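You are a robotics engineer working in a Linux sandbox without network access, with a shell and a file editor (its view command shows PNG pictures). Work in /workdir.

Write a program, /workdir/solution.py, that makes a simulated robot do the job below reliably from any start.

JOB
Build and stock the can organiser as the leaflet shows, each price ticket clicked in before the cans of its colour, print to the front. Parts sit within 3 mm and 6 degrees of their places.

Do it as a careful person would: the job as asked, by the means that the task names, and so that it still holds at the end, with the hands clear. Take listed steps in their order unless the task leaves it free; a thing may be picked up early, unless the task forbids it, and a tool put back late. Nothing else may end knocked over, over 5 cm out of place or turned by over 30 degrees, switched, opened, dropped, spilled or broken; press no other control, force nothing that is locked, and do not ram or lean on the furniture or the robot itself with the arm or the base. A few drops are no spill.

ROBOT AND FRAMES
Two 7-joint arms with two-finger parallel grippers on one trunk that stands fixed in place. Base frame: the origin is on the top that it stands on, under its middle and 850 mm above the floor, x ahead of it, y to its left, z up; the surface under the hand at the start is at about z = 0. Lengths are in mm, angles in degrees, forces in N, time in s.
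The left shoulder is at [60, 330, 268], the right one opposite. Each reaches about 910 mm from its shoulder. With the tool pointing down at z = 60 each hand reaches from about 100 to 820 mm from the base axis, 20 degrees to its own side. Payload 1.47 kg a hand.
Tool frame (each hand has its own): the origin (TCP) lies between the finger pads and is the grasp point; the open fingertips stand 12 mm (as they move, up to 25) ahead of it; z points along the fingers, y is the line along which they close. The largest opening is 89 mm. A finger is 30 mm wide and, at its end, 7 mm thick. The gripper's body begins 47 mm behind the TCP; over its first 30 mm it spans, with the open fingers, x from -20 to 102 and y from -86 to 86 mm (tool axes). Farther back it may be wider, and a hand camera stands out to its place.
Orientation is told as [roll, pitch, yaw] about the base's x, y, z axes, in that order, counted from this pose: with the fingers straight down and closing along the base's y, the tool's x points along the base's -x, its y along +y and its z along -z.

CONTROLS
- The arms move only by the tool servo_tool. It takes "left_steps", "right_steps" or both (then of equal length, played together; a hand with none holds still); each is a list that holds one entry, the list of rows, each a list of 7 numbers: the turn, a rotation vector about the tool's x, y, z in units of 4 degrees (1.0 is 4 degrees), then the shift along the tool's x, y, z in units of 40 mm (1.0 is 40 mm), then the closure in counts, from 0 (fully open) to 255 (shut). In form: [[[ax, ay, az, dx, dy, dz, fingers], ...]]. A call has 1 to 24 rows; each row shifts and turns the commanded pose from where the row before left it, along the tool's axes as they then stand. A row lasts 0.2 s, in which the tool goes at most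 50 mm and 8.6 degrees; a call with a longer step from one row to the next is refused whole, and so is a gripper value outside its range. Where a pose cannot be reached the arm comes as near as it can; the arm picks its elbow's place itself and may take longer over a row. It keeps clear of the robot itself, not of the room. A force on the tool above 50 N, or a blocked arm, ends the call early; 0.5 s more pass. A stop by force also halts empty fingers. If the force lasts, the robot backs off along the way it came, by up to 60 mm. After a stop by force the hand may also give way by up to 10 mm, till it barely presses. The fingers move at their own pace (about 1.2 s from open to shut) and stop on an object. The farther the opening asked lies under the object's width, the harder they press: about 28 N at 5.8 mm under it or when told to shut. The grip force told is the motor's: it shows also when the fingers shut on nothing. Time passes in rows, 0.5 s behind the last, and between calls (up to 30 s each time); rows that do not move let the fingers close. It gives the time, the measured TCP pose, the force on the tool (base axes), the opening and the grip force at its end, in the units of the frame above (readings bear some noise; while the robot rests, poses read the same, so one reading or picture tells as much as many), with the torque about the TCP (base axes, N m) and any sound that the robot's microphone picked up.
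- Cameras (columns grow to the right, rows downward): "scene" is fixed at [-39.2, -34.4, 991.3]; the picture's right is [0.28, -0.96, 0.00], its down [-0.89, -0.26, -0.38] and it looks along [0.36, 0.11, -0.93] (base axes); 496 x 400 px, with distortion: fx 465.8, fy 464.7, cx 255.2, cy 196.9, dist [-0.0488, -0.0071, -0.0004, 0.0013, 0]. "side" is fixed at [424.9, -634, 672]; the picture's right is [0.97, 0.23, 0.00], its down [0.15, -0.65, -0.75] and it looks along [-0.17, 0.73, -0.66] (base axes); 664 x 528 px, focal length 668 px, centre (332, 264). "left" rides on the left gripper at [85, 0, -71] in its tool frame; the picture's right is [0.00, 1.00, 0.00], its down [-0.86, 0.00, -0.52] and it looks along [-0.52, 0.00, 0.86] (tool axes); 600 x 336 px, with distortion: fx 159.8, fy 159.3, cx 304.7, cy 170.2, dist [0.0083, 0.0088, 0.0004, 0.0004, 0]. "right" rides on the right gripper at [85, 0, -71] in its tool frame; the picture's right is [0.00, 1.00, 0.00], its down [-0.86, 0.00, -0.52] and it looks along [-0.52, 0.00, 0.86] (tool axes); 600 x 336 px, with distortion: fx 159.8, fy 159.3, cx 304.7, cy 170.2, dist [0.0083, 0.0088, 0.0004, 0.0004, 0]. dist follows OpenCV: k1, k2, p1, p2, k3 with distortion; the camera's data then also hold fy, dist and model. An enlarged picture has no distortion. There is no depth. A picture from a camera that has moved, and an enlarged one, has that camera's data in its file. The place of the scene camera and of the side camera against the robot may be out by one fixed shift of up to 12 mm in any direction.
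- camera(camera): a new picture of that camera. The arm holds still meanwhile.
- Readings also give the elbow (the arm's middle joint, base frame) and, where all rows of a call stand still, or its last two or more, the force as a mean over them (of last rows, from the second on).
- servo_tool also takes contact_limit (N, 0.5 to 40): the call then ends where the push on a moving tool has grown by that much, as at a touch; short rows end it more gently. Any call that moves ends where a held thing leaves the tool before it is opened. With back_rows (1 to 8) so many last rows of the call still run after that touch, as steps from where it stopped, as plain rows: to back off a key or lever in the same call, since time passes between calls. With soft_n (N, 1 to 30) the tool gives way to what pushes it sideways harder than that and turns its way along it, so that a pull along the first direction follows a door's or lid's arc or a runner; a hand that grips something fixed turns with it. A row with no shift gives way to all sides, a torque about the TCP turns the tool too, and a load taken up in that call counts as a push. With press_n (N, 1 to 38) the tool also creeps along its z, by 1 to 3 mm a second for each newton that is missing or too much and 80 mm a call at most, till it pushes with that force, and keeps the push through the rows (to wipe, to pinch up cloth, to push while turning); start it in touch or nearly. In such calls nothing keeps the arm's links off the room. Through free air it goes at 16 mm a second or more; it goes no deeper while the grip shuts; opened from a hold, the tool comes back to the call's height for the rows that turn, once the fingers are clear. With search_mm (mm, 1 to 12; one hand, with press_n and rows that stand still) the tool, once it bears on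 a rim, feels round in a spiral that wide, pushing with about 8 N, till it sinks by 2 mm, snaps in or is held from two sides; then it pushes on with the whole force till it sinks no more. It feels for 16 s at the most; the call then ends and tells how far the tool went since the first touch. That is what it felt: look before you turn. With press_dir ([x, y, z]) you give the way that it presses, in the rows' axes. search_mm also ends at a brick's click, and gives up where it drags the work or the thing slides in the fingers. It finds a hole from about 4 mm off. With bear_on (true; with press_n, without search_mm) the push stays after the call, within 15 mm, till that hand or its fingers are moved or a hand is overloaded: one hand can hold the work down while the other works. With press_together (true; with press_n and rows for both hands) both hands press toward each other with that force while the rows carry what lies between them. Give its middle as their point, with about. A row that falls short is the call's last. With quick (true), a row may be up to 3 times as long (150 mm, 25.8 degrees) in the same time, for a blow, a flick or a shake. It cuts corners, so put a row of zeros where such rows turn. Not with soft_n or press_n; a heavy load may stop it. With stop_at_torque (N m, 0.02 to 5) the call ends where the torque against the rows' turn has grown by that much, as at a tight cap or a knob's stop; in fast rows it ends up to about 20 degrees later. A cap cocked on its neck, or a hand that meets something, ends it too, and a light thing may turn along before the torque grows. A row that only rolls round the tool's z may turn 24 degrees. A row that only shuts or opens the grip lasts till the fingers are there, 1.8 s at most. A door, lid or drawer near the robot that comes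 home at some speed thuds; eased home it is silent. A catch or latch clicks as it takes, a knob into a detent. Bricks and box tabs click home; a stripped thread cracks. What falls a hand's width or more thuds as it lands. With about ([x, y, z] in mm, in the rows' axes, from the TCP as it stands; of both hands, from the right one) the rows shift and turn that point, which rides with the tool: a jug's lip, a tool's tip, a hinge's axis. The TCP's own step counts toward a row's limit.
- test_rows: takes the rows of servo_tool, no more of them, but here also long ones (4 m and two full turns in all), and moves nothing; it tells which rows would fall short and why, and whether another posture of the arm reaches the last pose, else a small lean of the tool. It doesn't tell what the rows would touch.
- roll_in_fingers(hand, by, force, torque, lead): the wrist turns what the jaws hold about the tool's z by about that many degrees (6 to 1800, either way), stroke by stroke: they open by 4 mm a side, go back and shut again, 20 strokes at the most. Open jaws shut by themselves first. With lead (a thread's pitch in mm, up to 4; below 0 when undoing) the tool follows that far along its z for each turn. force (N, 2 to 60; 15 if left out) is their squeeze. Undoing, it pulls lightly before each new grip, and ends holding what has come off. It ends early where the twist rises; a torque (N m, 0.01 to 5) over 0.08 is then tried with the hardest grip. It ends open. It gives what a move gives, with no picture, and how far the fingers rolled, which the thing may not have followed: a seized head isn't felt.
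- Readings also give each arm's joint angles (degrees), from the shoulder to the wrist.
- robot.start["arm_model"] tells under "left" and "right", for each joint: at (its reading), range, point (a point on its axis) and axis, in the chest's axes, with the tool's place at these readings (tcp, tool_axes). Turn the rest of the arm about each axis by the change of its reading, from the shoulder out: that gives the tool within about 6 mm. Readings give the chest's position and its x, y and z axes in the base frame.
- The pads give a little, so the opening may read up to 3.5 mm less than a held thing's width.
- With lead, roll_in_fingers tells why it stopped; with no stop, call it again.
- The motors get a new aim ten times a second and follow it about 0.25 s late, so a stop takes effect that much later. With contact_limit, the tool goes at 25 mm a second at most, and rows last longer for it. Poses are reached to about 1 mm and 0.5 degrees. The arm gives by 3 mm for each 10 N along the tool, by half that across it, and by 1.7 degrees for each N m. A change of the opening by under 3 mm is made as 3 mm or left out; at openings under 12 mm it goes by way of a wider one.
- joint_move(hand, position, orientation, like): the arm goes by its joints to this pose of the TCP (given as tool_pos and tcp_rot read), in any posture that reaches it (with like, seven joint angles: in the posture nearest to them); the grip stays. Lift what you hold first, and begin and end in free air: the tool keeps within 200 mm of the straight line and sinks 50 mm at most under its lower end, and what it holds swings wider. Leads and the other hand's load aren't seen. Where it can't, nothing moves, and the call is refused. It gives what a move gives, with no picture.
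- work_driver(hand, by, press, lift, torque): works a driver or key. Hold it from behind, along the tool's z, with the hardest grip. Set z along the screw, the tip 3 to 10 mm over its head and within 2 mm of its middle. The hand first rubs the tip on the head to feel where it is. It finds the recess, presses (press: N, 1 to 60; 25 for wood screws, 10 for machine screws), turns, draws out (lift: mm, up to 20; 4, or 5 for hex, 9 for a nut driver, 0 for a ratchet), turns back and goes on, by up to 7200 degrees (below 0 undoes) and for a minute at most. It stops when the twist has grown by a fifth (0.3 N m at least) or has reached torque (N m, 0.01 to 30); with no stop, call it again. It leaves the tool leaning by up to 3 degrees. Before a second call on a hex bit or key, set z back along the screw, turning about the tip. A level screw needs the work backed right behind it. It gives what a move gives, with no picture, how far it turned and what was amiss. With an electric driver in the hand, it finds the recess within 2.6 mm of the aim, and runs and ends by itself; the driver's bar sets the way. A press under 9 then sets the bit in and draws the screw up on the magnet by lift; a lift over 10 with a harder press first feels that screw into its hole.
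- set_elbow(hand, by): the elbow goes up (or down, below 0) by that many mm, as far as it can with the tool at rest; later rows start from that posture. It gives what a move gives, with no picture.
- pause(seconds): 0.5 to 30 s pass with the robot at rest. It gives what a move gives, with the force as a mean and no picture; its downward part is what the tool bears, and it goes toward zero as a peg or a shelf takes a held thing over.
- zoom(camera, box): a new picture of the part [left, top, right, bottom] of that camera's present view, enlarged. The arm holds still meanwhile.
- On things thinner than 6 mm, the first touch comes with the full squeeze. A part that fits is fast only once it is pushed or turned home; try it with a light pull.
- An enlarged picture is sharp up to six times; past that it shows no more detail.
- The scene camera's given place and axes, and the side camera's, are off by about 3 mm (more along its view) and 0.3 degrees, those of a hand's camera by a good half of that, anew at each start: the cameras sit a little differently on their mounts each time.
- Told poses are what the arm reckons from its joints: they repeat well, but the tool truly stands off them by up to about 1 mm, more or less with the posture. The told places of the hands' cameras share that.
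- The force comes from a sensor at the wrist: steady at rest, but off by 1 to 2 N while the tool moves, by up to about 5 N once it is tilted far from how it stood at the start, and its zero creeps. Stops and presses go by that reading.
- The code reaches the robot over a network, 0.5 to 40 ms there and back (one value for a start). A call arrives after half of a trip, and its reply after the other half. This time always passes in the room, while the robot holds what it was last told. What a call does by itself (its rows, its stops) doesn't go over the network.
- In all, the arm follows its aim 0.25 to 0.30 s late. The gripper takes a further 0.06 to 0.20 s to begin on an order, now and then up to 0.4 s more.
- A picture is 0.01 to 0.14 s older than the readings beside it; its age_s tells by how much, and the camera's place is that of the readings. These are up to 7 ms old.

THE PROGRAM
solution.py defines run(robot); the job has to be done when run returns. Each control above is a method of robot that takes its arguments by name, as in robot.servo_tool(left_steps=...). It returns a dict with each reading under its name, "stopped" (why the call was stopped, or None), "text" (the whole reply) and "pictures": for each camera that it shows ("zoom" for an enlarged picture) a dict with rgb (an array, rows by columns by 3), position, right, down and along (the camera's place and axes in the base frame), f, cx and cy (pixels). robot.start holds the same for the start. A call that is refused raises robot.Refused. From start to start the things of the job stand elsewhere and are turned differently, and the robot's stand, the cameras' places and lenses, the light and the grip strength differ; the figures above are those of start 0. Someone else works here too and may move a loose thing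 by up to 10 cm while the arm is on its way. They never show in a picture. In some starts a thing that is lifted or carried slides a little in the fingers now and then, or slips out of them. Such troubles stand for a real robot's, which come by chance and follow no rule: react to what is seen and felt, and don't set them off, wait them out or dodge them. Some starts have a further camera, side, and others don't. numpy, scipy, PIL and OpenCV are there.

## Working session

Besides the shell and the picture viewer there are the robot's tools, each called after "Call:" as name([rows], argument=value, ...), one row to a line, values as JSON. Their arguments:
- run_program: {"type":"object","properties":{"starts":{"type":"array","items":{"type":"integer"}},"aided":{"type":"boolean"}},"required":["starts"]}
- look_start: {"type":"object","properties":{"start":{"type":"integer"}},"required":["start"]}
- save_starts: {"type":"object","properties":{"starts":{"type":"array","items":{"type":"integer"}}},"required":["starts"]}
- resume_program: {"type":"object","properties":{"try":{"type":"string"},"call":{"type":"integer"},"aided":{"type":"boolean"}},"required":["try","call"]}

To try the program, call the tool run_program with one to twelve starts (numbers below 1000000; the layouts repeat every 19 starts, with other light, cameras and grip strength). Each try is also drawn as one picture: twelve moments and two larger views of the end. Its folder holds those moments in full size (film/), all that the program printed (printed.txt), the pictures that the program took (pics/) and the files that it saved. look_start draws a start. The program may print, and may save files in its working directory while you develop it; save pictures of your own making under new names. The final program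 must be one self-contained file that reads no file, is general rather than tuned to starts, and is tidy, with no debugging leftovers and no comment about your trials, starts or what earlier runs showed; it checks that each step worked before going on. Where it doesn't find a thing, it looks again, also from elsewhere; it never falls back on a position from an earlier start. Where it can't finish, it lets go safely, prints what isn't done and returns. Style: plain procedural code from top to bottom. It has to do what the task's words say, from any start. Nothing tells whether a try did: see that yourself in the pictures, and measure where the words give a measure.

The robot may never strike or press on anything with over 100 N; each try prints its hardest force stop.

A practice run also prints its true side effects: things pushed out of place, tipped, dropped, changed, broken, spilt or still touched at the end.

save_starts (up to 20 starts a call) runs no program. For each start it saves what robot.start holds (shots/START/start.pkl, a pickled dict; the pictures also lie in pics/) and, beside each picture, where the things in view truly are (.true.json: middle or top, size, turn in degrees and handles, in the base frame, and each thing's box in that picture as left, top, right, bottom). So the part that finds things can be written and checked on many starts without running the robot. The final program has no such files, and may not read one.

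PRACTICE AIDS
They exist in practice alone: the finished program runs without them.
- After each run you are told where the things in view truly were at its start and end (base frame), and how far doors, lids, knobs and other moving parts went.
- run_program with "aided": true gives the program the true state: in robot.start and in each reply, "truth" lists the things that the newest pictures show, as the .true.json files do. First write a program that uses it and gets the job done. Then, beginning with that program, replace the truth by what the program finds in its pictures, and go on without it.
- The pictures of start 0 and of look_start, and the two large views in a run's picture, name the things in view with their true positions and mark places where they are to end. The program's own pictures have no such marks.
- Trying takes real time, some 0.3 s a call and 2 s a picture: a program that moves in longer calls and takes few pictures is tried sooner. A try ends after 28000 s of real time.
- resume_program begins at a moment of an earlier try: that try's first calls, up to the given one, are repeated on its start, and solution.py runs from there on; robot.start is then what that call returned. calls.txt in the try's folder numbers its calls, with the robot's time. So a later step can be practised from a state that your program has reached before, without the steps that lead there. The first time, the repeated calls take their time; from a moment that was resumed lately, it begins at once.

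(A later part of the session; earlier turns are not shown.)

```bash
cd /workdir && wc -l src/*.py && cat src/a_model.py
```

```text
  332 src/a_model.py
  151 src/b_plan.py
  107 src/c_move.py
  224 src/d_see.py
  814 total
"""Build and stock the can organiser.

Lengths are in mm and angles in degrees. A pose is a 4 x 4 matrix in the robot's base frame.
A part's own frame lies in the middle of its body's lower face, x along its width and z up.
"""
from functools import lru_cache
from types import SimpleNamespace

import cv2
import numpy as np
from scipy.optimize import least_squares
from scipy.spatial.distance import cdist
from scipy.spatial.transform import Rotation

HANDS = ("left", "right")

# Width, thickness and height of each body, the cut at its top corners, and where its tabs are.
SIZES = {"tall stop": (52, 4, 75), "low stop": (52, 4, 40), "divider": (140, 4, 55),
         "ticket": (47, 7, 30), "can": (53, 53, 111)}
CORNER_CUTS = {"tall stop": 8, "low stop": 8, "divider": 15, "ticket": 1}
TABS = {"tall stop": (0,), "low stop": (0,), "divider": (-40, 40), "ticket": (0,), "can": ()}
TAB_WIDTH, TAB_DEPTH = 24, 10
SLOT_SIZE = (24.6, 4.6)
RIM_RADIUS = 22.2
# Weights on red, green and blue that make a thing of each colour stand out from grey.
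TINTS = {"red": (1, -0.5, -0.5), "green": (-0.7, 1, -0.3), "blue": (-0.8, 0, 0.8),
         "orange": (0.7, 0, -0.7), "white": (0.33, 0.33, 0.33), "black": (-0.33, -0.33, -0.33)}

# The organiser's base: x runs from its front edge to the back, y to the left.
BASE_SIZE = (190, 226, 18)
LANES = {"black": 66, "orange": 0, "blue": -66}
# The leaflet's steps in order: kind of part, colour, and x, y and yaw of its place on the base.
LEAFLET = (
    [("tall stop", "red", 62, y, -90) for y in (0, -66, 66)]
    + [("low stop", "green", -54, y, -90) for y in (-66, 0, 66)]
    + [("divider", "white", 8, y, 0) for y in (-99, -33, 33, 99)]
    + [("can", colour, 31.5, LANES[colour], 0) for colour in ("orange", "blue", "black")]
    + [("can", colour, -23.6, LANES[colour], 0) for colour in ("orange", "blue", "black")]
    + [("ticket", colour, -80, LANES[colour], -90) for colour in ("blue", "orange", "black")])

# The rack that the plates come in, and the tray with the cans and tickets.
CARRIER_TOP = 16
RACK_SIZE = (270, 230, CARRIER_TOP)
RACK_SLOTS = ([("tall stop", "red", -58, y, -90) for y in (-72, 0, 72)]
              + [("low stop", "green", -103, y, -90) for y in (-72, 0, 72)]
              + [("divider", "white", 47, y, 0) for y in (-84, -28, 28, 84)])
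TICKET_PITCH = 72

# Furniture and goods to keep clear of, as two corners of a box, counted from the rack's middle.
KEEP_OUT = [
    ((-148, 193, 0), (400, 253, 1000)),      # side frame of the shelf
    ((-198, 173, 0), (-143, 273, 180)),      # packets that hang on it
    ((-800, 305, 0), (400, 400, 1000)),      # curtain
    ((322, -1200, 0), (420, 253, 1000)),     # back rail and wall
    ((-5, -1200, 0), (330, -665, 280)),      # bottles
    ((-125, -1200, 0), (0, -720, 135)),      # other cans
    ((147, -505, 0), (330, 0, 60)),          # the leaning leaflet, in steps
    ((175, -505, 0), (330, 0, 130)),
    ((210, -505, 0), (330, 0, 200)),
    ((245, -505, 0), (330, 0, 275))]
KEEP_OUT_MARGIN = 15

# The arms: shoulder, step from each joint to the next, joint ranges, and capsules round the links
# of the left arm (link, two ends in that link's frame, radius). The right arm is its mirror image.
SHOULDERS = {"left": (60, 330, 268), "right": (60, -330, 268)}
JOINT_STEPS = [(0, 0, 0), (0, 0, 0), (0, 0, 293), (52.5, 0, 0), (-77.5, 0, 342.5), (0, 0, 0),
               (-76, 0, 97)]
TOOL_LENGTH = 149.9
JOINT_LOW = np.array([-170, -110, -150, 15, -130, -60, -171])
JOINT_HIGH = np.array([170, 110, 150, 176, 130, 150, 171])
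LINK_CAPSULES = [
    (0, (0, 0, -100), (0, 0, 0), 50), (0, (0, 10, 0), (0, -50, 0), 50),
    (1, (0, -85, 0), (0, -85, 90), 52), (1, (0, -85, 100), (0, 0, 130), 50),
    (1, (0, 0, 130), (0, 0, 200), 48),
    (2, (0, 0, -93), (52, 0, 0), 48), (2, (52, 0, 0), (52, 30, 0), 48),
    (3, (0, 75, 0), (-67, 70, 57), 48), (3, (-77, 70, 67), (-77, 0, 77), 46),
    (3, (-77, 0, 77), (-77, 0, 177), 46),
    (4, (0, 0, -165), (0, 55, -75), 40), (4, (0, 55, -75), (0, 70, 0), 34),
    (5, (0, 40, 0), (0, -10, 0), 40), (5, (0, 0, 0), (-76, 0, 5), 42),
    (5, (-76, 0, -5), (-76, 0, 95), 42)]
FULL_GAP, GAP_PER_COUNT, SHUT = 88.7, 0.348, 255


# ---------------------------------------------------------------------------------------------
# Poses

def shift(x=0.0, y=0.0, z=0.0):
    pose = np.eye(4)
    pose[:3, 3] = x, y, z
    return pose


def turn(axis, degrees):
    pose = np.eye(4)
    pose[:3, :3] = Rotation.from_euler(axis, degrees, degrees=True).as_matrix()
    return pose


def upright(x, y, z, yaw=0.0):
    return shift(x, y, z) @ turn("z", yaw)


def nudge(values):
    """The pose for a shift (three numbers) and a rotation vector in degrees (three more)."""
    pose = shift(*values[:3])
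    pose[:3, :3] = Rotation.from_rotvec(np.radians(values[3:6])).as_matrix()
    return pose


def inverse(pose):
    return np.linalg.inv(pose)


def transform(pose, points):
    """Points carried by a pose, or by each of a stack of poses."""
    rotation = np.swapaxes(pose[..., :3, :3], -1, -2)
    return np.asarray(points, float) @ rotation + pose[..., None, :3, 3]


def yaw_of(pose):
    return np.degrees(np.arctan2(pose[1, 0], pose[0, 0]))


def wrapped(degrees):
    return (np.asarray(degrees) + 180) % 360 - 180


def apart(a, b):
    """Distance and angle between two poses."""
    angle = Rotation.from_matrix(a[:3, :3].T @ b[:3, :3]).magnitude()
    return np.linalg.norm(a[:3, 3] - b[:3, 3]), np.degrees(angle)


DOWN = turn("y", 180)


# ---------------------------------------------------------------------------------------------
# Kinematics

def link_frames(hand, joints):
    """Poses of the seven links and the tool, for each row of joint angles."""
    angles = np.radians(np.atleast_2d(joints))
    frame, frames = shift(*SHOULDERS[hand]), []
    for i, step in enumerate(JOINT_STEPS):
        a, b = (2, 0) if i % 2 else (0, 1) if hand == "right" else (1, 0)
        link = np.tile(shift(*step), (len(angles), 1, 1))
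        link[:, a, a] = link[:, b, b] = np.cos(angles[:, i])
        link[:, b, a] = np.sin(angles[:, i])
        link[:, a, b] = -link[:, b, a]
        frame = frame @ link
        frames.append(frame)
    frames.append(frame @ shift(z=TOOL_LENGTH) @ np.diag([-1, -1, 1, 1]))
    return np.stack(frames, 1)


def follow(hand, joints, goals, rounds):
    """Bring each posture to its goal pose by least joint motion, as the servo does.

    Returns the joint angles, whether the goal was reached, and how far from singular the arm is.
    """
    joints = np.array(joints, float)
    lever, side = 300.0, 1 if hand == "right" else -1
    for _ in range(rounds + 1):
        frames = link_frames(hand, joints)
        tool = frames[:, 7]
        axes = side * frames[:, :7, :3, 2]
        axes[:, 1::2] = frames[:, 1:7:2, :3, 1]
        arms = (tool[:, None, :3, 3] - frames[:, :7, :3, 3]) / lever
        jacobian = np.concatenate([np.cross(axes, arms), axes], 2)
        twist = Rotation.from_matrix(goals[..., :3, :3] @ np.swapaxes(tool[:, :3, :3], 1, 2))
        error = np.c_[(goals[..., :3, 3] - tool[:, :3, 3]) / lever, twist.as_rotvec()]
        square = np.swapaxes(jacobian, 1, 2) @ jacobian
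        step = (jacobian @ np.linalg.solve(square + 1e-3 * np.eye(6), error[..., None]))[..., 0]
        joints += np.degrees(step / np.maximum(1, 2 * np.abs(step).max(1, keepdims=True)))
    agility = np.sqrt(np.abs(np.linalg.eigvalsh(square)[:, 0]))
    return joints, np.abs(error).max(1) < 2e-3, agility


def in_range(joints):
    return ((joints > JOINT_LOW) & (joints < JOINT_HIGH)).all(-1)


def postures(hand, goal, count=28):
    """Joint angles that reach a pose, with the elbow in many different places."""
    rng = np.random.default_rng(0)
    wrist = transform(goal, [(0, 0, -240)])[0] - SHOULDERS[hand]
    heading = np.degrees(np.arctan2(wrist[1], wrist[0])) * (1 if hand == "right" else -1)
    swing = np.linspace(-110, 110, count)
    seeds = np.tile([heading, 0, 0, 115, 0, 70, 0], (count, 1)).astype(float)
    seeds[:, 0] += swing
    seeds[:, 1] += rng.uniform(-50, 40, count)
    seeds[:, 2] -= swing * rng.uniform(0.3, 1.1, count)
    spin = yaw_of(inverse(link_frames(hand, seeds[count // 2])[0, 7]) @ goal)
    seeds[:, 6] = spin if hand == "right" else -spin
    joints, reached, _ = follow(hand, seeds, goal, 18)
    joints = wrapped(joints[reached])
    return joints[in_range(joints)]


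# ---------------------------------------------------------------------------------------------
# Clearance: the robot is a set of balls, everything else a set of boxes and upright cylinders

@lru_cache(None)
def ball_row(start, end, radius, spacing):
    count = int(np.ceil(np.linalg.norm(np.subtract(end, start)) / spacing)) + 1
    return np.c_[np.linspace(start, end, count), np.full(count, radius)]


def link_balls(hand, frames, links=range(6)):
    """Centres and radii of the balls round these links, for each posture."""
    mirror = (1, 1 if hand == "left" else -1, 1)
    rows = [(link, ball_row(start, end, radius, 40))
            for link, start, end, radius in LINK_CAPSULES if link in links]
    centres = [transform(frames[:, link], balls[:, :3] * mirror) for link, balls in rows]
    return np.concatenate(centres, 1), np.concatenate([balls[:, 3] for _, balls in rows])


def fingertip(gap):
    """How far the fingertips stand ahead of the TCP at this opening."""
    return 24.5 - 12.5 * (max(gap - 25, 0) / 64) ** 2


@lru_cache(None)
def tool_balls(gap):
    """Balls round the gripper and its camera, in the tool's frame."""
    tip, half = fingertip(gap), gap / 2
    rows = [ball_row((0, -34, -66), (0, 34, -66), 19, 17),
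            ball_row((0, -26, -90), (0, 26, -90), 27, 26),
            ball_row((0, -14, -120), (0, 14, -120), 38, 28),
            ball_row((0, 0, -150), (0, 0, -200), 42, 50),
            ball_row((-42, 0, -93), (-42, 0, -106), 16, 13),
            ball_row((40, 0, -100), (78, 0, -88), 14, 19),
            ball_row((88, 0, -78), (97, 0, -84), 17, 10)]
    for side in (-1, 1):
        pad, rib = side * (half + 3.3), side * (half + 8.5)
        for z in (tip - 3.3, tip - 13, tip - 24):
            rows.append(ball_row((-12.7, pad, z), (12.7, pad, z), 3.3, 6.5))
        for z in (tip - 11, tip - 22):
            rows.append(ball_row((-5, rib, z), (5, rib, z), 4, 10))
        rows.append(ball_row((0, side * (half + 8), -24), (0, side * (34 + 0.43 * gap), -45), 15, 14))
    return np.concatenate(rows)


def load_balls(kind, in_hand):
    """Balls along the lower edge of a held part, in the tool's frame."""
    width = SIZES[kind][0]
    if kind == "can":
        balls = np.r_[[(20 * np.cos(a), 20 * np.sin(a), 6, 6.5) for a in np.arange(0, 6.2, 0.785)],
                      ball_row((0, 0, 27), (0, 0, 80), 26.5, 27)]
    else:
        balls = ball_row((4 - width / 2, 0, 4 - TAB_DEPTH), (width / 2 - 4, 0, 4 - TAB_DEPTH), 4, 15)
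    return np.c_[transform(in_hand, balls[:, :3]), balls[:, 3]]


def block(pose, size, radius=0.0):
    """An obstacle that stands on a pose, with its upright edges rounded by the radius."""
    half = np.array(size, float) / 2
    centre = pose @ shift(z=half[2])
    return SimpleNamespace(inward=inverse(centre), half=half - (radius, radius, 0), radius=radius,
                           middle=centre[:3, 3], extent=np.abs(centre[:3, :3]) @ half)


def box(low, high):
    middle = np.add(low, high) / 2
    return block(shift(middle[0], middle[1], low[2]), np.subtract(high, low))


def part_block(part, spread=0.0):
    width, thickness, height = SIZES[part.kind]
    radius = spread + (width / 2 if part.kind == "can" else 0)
    return block(part.pose, (width + 2 * spread, thickness + 2 * spread, height), radius)


def stand_blocks():
    """The table top, the camera mast with its foot, and the arms' pedestals."""
    found = [box((-900, -1500, -100), (1200, 1500, 0)),
             box((-110, -28, 0), (65, 28, 105)), block(shift(), (92, 92, 95), 46),
             block(shift(12, -4, 100) @ turn("y", -15.3), (70, 70, 900), 35)]
    for x, y, _ in SHOULDERS.values():
        found += [block(shift(x, y), (100, 100, 168), 50), block(shift(x, y), (128, 128, 20), 64)]
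    return found


def obstacles(cell, without=None, spread=0.0):
    """The robot's stand, the furniture and the things of the job, as far as they are known."""
    found = stand_blocks() + cell.furniture
    if cell.base is not None:
        found.append(block(cell.base @ shift(z=-BASE_SIZE[2]), BASE_SIZE))
    return found + [part_block(part, spread) for part in cell.parts if part is not without]


def gaps(blocks, centres, radii):
    """For each set of balls, its gap to each of the obstacles, up to 60 mm."""
    found = np.full((len(centres), len(blocks)), 60.0)
    low, high = (centres - radii[:, None]).min((0, 1)), (centres + radii[:, None]).max((0, 1))
    for i, item in enumerate(blocks):
        if (np.abs(np.clip(item.middle, low, high) - item.middle) - item.extent).max() > 60:
            continue
        x, y, z = (np.abs(transform(item.inward, centres.reshape(-1, 3))) - item.half).T
        flat = (np.sqrt(np.maximum(x, 0) ** 2 + np.maximum(y, 0) ** 2)
                + np.minimum(np.maximum(x, y), 0) - item.radius)
        gap = np.sqrt(np.maximum(flat, 0) ** 2 + np.maximum(z, 0) ** 2) + np.minimum(np.maximum(flat, z), 0)
        found[:, i] = np.minimum((gap.reshape(len(centres), -1) - radii).min(1), 60)
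    return found


def tool_gaps(blocks, poses, balls):
    return gaps(blocks, transform(poses, balls[:, :3]), balls[:, 3])


def arm_gaps(blocks, hand, joints, idle):
    """For each posture, the arm's gaps to the obstacles, to its own shoulder and to the idle arm."""
    frames = link_frames(hand, joints)
    centres, radii = link_balls(hand, frames, range(1, 6))
    body = tool_balls(50)
    body = body[body[:, 3] > 10]
    whole = np.concatenate([centres, transform(frames[:, 7], body[:, :3])], 1)
    sizes = np.r_[radii, body[:, 3]]
    other_arm = (cdist(whole.reshape(-1, 3), idle[:, :3]) - idle[:, 3]).min(1).reshape(len(whole), -1)
    shoulder, shoulder_radii = link_balls(hand, frames, (0, 1))
    wrist = len(link_balls(hand, frames[:1], (1, 2, 3))[1]) + 2
    own = np.linalg.norm(whole[:, wrist:, None] - shoulder[:, None], axis=3) - shoulder_radii
    return np.c_[gaps(blocks, centres, radii), (own.min(2) - sizes[wrist:]).min(1),
                 (other_arm - sizes).min(1)]


def arm_as_balls(hand, joints):
    frames = link_frames(hand, joints)
    centres, radii = link_balls(hand, frames)
    balls = tool_balls(FULL_GAP)
    balls = balls[balls[:, 3] > 10]
    return np.r_[np.c_[centres[0], radii], np.c_[transform(frames[0, 7], balls[:, :3]), balls[:, 3]]]
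```

```bash
cd /workdir && cat src/b_plan.py src/c_move.py
```

```text
# ---------------------------------------------------------------------------------------------
# Planning

def other(hand):
    return "left" if hand == "right" else "right"


def travel_time(a, b):
    change = np.abs(a - b)
    return (change.max(-1) + 0.15 * change.sum(-1)) / 60


def route(cell, hand, start, goal):
    """Postures to pass on the way to the goal, each reached by a straight joint move, or None."""
    held = cell.held[hand]
    blocks = obstacles(cell, held and held.part, spread=12)
    idle = arm_as_balls(other(hand), joints_of(cell, other(hand)))
    balls = tool_balls(round(float(reading(cell, hand, "finger_gap"))))
    if held:
        balls = np.r_[balls, load_balls(held.part.kind, held.in_hand)]

    def spare(joints):
        tools = link_frames(hand, joints)[:, 7]
        return np.c_[tool_gaps(blocks, tools, balls) - 8, arm_gaps(blocks, hand, joints, idle) - 15]

    def free(a, b):
        joints = np.linspace(a, b, int(np.abs(a - b).max() / 3) + 3)
        allowed = np.minimum(spare(joints[[0, -1]]).min(0), 0) - 2
        return all((spare(some) > allowed).all() for some in (joints[1::5], joints))

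    if free(start, goal):
        return [goal]
    rng = np.random.default_rng(0)
    share = rng.uniform(0, 1, (400, 1))
    stops = start + share * (goal - start) + rng.normal(size=(400, 7)) * rng.uniform(4, 35, (400, 1))
    for end in (start, goal):
        raised = np.array([shift(z=z) for z in (40, 90, 150)]) @ link_frames(hand, end)[0, 7]
        stops = np.r_[stops, follow(hand, [end] * 3, raised, 8)[0]]
    stops = stops[in_range(stops) & (link_frames(hand, stops)[:, 7, 2, 2] < -0.5)]
    stops = stops[spare(stops).min(1) > 8]
    stops = stops[np.argsort(travel_time(start, stops) + travel_time(stops, goal))][:120]
    from_start, to_goal = [], []
    for stop in stops:
        first, second = free(start, stop), free(stop, goal)
        if first and second:
            return [stop, goal]
        from_start += [stop] * first
        to_goal += [stop] * second
    pairs = sorted(((a, b) for a in from_start for b in to_goal), key=lambda pair: travel_time(*pair))
    return next(([a, b, goal] for a, b in pairs[:120] if free(a, b)), None)


def stances(blocks, hand, idle, pose, height):
    """Postures this high over a pose from which the servo can come straight down to it, with costs."""
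    top = joints = postures(hand, shift(z=height) @ pose)
    fine, cost = np.ones(len(top), bool), np.zeros(len(top))
    for z in np.linspace(height, 0, int(np.ceil(height / 45)) + 1):
        if not fine.any():
            return top[:0], cost[:0]
        joints, reached, agility = follow(hand, joints, shift(z=z) @ pose, 3)
        room = arm_gaps(blocks, hand, joints, idle).min(1)
        fine &= reached & in_range(joints) & (room > 6) & (agility > 0.06)
        margin = np.minimum(joints - JOINT_LOW, JOINT_HIGH - joints).min(1)
        cost = np.maximum(cost, np.maximum(45 - room, 0) ** 2 / 150 + np.maximum(0.2 - agility, 0) * 40
                          + np.maximum(8 - margin, 0) / 4 + np.abs(joints[:, [2, 4]]).sum(1) / 90)
    return top[fine], cost[fine]


def rest_posture(cell, hand):
    """A high posture on the arm's own side, out of the other arm's way."""
    blocks = obstacles(cell)
    idle = np.array([[*SHOULDERS[other(hand)], 130]])
    side = max(cell.rack[1, 3] + 30, 335) if hand == "left" else -300
    heading = np.degrees(np.arctan2(side - SHOULDERS[hand][1], 340))
    pose = upright(400, side, 420, heading + (-45 if hand == "left" else 45)) @ DOWN
    joints, cost = stances(blocks, hand, idle, pose, 0)
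    return joints[np.argmin(cost)]


def grasp(kind, lean):
    """The tool's pose in the part's frame, leaning about the line along which the fingers close."""
    depth = {"can": 15, "ticket": 3}.get(kind, 13)
    across = turn("z", 90 if kind == "ticket" else 0)
    return shift(z=SIZES[kind][2] - depth) @ across @ turn("y", lean) @ DOWN @ shift(z=-10)


def grip_width(kind):
    return SIZES[kind][0 if kind == "ticket" else 1]


def open_gap(kind):
    return grip_width(kind) + {"can": 12, "ticket": 12}.get(kind, 18)


def release_gap(kind):
    return grip_width(kind) + {"can": 6, "ticket": 6}.get(kind, 12)


def carry_height(cell, part):
    """How far a part is lifted to pass over everything between its two places."""
    tallest = max(SIZES[item.kind][2] for item in cell.parts
                  if item.kind != "can" or part.kind in ("can", "ticket"))
    return tallest + 16 + (0 if part.kind == "can" else TAB_DEPTH)


def stations(blocks, hand, idle, kind, pose, lean, gap, height):
    """Ways to stand over a part at this pose: its turn in the hand, the posture, and the cost."""
    spins = np.arange(0, 360, 7.5 if kind == "can" else 180)
    tools = np.array([pose @ turn("z", spin) @ grasp(kind, lean) for spin in spins])
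    balls = tool_balls(gap)
    room = np.min([tool_gaps(blocks, shift(z=z) @ tools, balls) for z in (0, 12, 30, 60)], (0, 2))
    penalty = np.maximum(9 - room, 0) ** 2 / 5
    chosen, found = [], []
    for i in np.argsort(-room):
        if room[i] > 1.5 and all(abs(wrapped(spins[i] - spin)) > 25 for spin in chosen):
            chosen.append(spins[i])
            joints, cost = stances(blocks, hand, idle, tools[i], height)
            found += [(spins[i], *q, c + penalty[i]) for q, c in zip(joints, cost)]
    return np.reshape(found, (-1, 9))


def plan_transfer(cell, part, seat):
    """Choose the hand, the grasp and the postures for bringing a part to a pose, or None."""
    blocks = obstacles(cell, part)
    height = carry_height(cell, part)
    best = None
    for lean in (0, 15, -15, 30, -30, 45, -45):
        for hand in sorted(HANDS, key=lambda name: name != cell.active):
            effort = abs(lean) / 8 + (hand != cell.active) * 3
            if best and best.cost < effort + 7:
                continue
            idle = arm_as_balls(other(hand), cell.rest[other(hand)])
            picks = stations(blocks, hand, idle, part.kind, part.pose, lean, open_gap(part.kind), height)
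            if not len(picks):
                continue
            puts = stations(blocks, hand, idle, part.kind, seat, lean, release_gap(part.kind), height)
            if not len(puts):
                continue
            turned = np.abs(wrapped(picks[:, None, 0] - puts[:, 0])) / 180
            cost = (effort + turned * {"ticket": 1e6, "can": 4}.get(part.kind, 12)
                    + (picks[:, 8] + travel_time(joints_of(cell, hand), picks[:, 1:8]))[:, None]
                    + puts[:, 8] + travel_time(picks[:, None, 1:8], puts[:, 1:8]))
            i, j = np.unravel_index(np.argmin(cost), cost.shape)
            if cost[i, j] < (best.cost if best else 1e3):
                best = SimpleNamespace(
                    hand=hand, cost=cost[i, j], height=height, lean=lean,
                    grasp=turn("z", picks[i, 0]) @ grasp(part.kind, lean),
                    spin=puts[j, 0] - picks[i, 0], pick=picks[i, 1:8], put=puts[j, 1:8])
    return best


# ---------------------------------------------------------------------------------------------
# Moving

def call(cell, control, **arguments):
    """Use one of the robot's controls and keep its readings."""
    reply = getattr(cell.robot, control)(**arguments)
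    cell.readings.update(reply)
    return reply


def reading(cell, hand, name):
    return np.array(cell.readings[f"{hand}_{name}"], float)


def joints_of(cell, hand):
    return reading(cell, hand, "joint angles")


def tool_pose(cell, hand):
    return shift(*reading(cell, hand, "tool_pos")) @ turn("xyz", reading(cell, hand, "tcp_rot")) @ DOWN


def counts_for(gap):
    return int(np.clip(round((FULL_GAP - gap) / GAP_PER_COUNT), 0, SHUT))


def servo_rows(cell, hand, rows, **options):
    """Play rows of turn and shift with the fingers as last ordered. Returns why they were stopped."""
    rows = [[*map(float, row), cell.counts[hand]] for row in rows]
    for first in range(0, len(rows), 24):
        reply = call(cell, "servo_tool", **{f"{hand}_steps": [rows[first:first + 24]]}, **options)
        if reply["stopped"]:
            cell.aim[hand] = tool_pose(cell, hand)
            return reply["stopped"]
    return None


def servo(cell, hand, *legs, **options):
    """Move in straight lines. Each leg is a pose and the length of a row on the way to it."""
    rows = []
    for goal, stride in legs:
        step = inverse(cell.aim[hand]) @ goal
        twist = Rotation.from_matrix(step[:3, :3]).as_rotvec()
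        distance, angle = apart(cell.aim[hand], goal)
        count = int(np.ceil(max(distance / stride, angle / 8, 1)))
        for i in range(count):
            along = Rotation.from_rotvec(-twist * i / count).apply(step[:3, 3])
            rows.append(np.r_[np.degrees(twist) / 4, along / 40] / count)
        cell.aim[hand] = goal
    return servo_rows(cell, hand, rows, **options)


def set_fingers(cell, hand, gap):
    if cell.counts[hand] != counts_for(gap):
        cell.counts[hand] = counts_for(gap)
        servo_rows(cell, hand, [np.zeros(6)])


def travel(cell, hand, goal):
    """Bring an arm to a posture on a way that is clear. Returns why it was stopped."""
    corners = route(cell, hand, joints_of(cell, hand), goal)
    if corners is None:
        return "no clear way"
    # Only on short moves does the arm surely keep to the straight line between two postures.
    stops = [joints_of(cell, hand)]
    for corner in corners:
        places = link_frames(hand, np.linspace(stops[-1], corner, 9))[:, 7, :3, 3]
        length = np.linalg.norm(np.diff(places, axis=0), axis=1).sum()
        count = int(max(length / 230, np.abs(corner - stops[-1])[:6].max() / 50)) + 1
        stops += list(np.linspace(stops[-1], corner, count + 1)[1:])
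    for joints in stops[1:]:
        pose = link_frames(hand, joints)[0, 7]
        angles = Rotation.from_matrix((pose @ DOWN)[:3, :3]).as_euler("xyz", degrees=True)
        try:
            reply = call(cell, "joint_move", hand=hand, position=pose[:3, 3].tolist(),
                         orientation=angles.tolist(), like=joints.tolist())
        except cell.robot.Refused as refusal:
            return str(refusal)
        cell.aim[hand] = tool_pose(cell, hand) if reply["stopped"] else pose
        if reply["stopped"]:
            return reply["stopped"]
    return None


def take_turn(cell, hand):
    """Make room for this arm by sending the other one to its rest."""
    if np.abs(joints_of(cell, other(hand)) - cell.rest[other(hand)]).max() > 5:
        stopped = travel(cell, other(hand), cell.rest[other(hand)])
        if stopped:
            raise RuntimeError(f"the {other(hand)} arm cannot get out of the way: {stopped}")
    cell.active = hand


def hover(cell, hand, poses):
    """Bring a hand to the one of these poses that is easiest to take. Returns whether it did."""
    take_turn(cell, hand)
    blocks = obstacles(cell)
    idle = arm_as_balls(other(hand), joints_of(cell, other(hand)))
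    options = []
    for pose in poses:
        if tool_gaps(blocks, pose[None], tool_balls(FULL_GAP)).min() > 10:
            joints, cost = stances(blocks, hand, idle, pose, 0)
            options += zip(cost + travel_time(joints_of(cell, hand), joints), joints)
    options.sort(key=lambda option: option[0])
    return any(travel(cell, hand, joints) is None for _, joints in options[:3])
```

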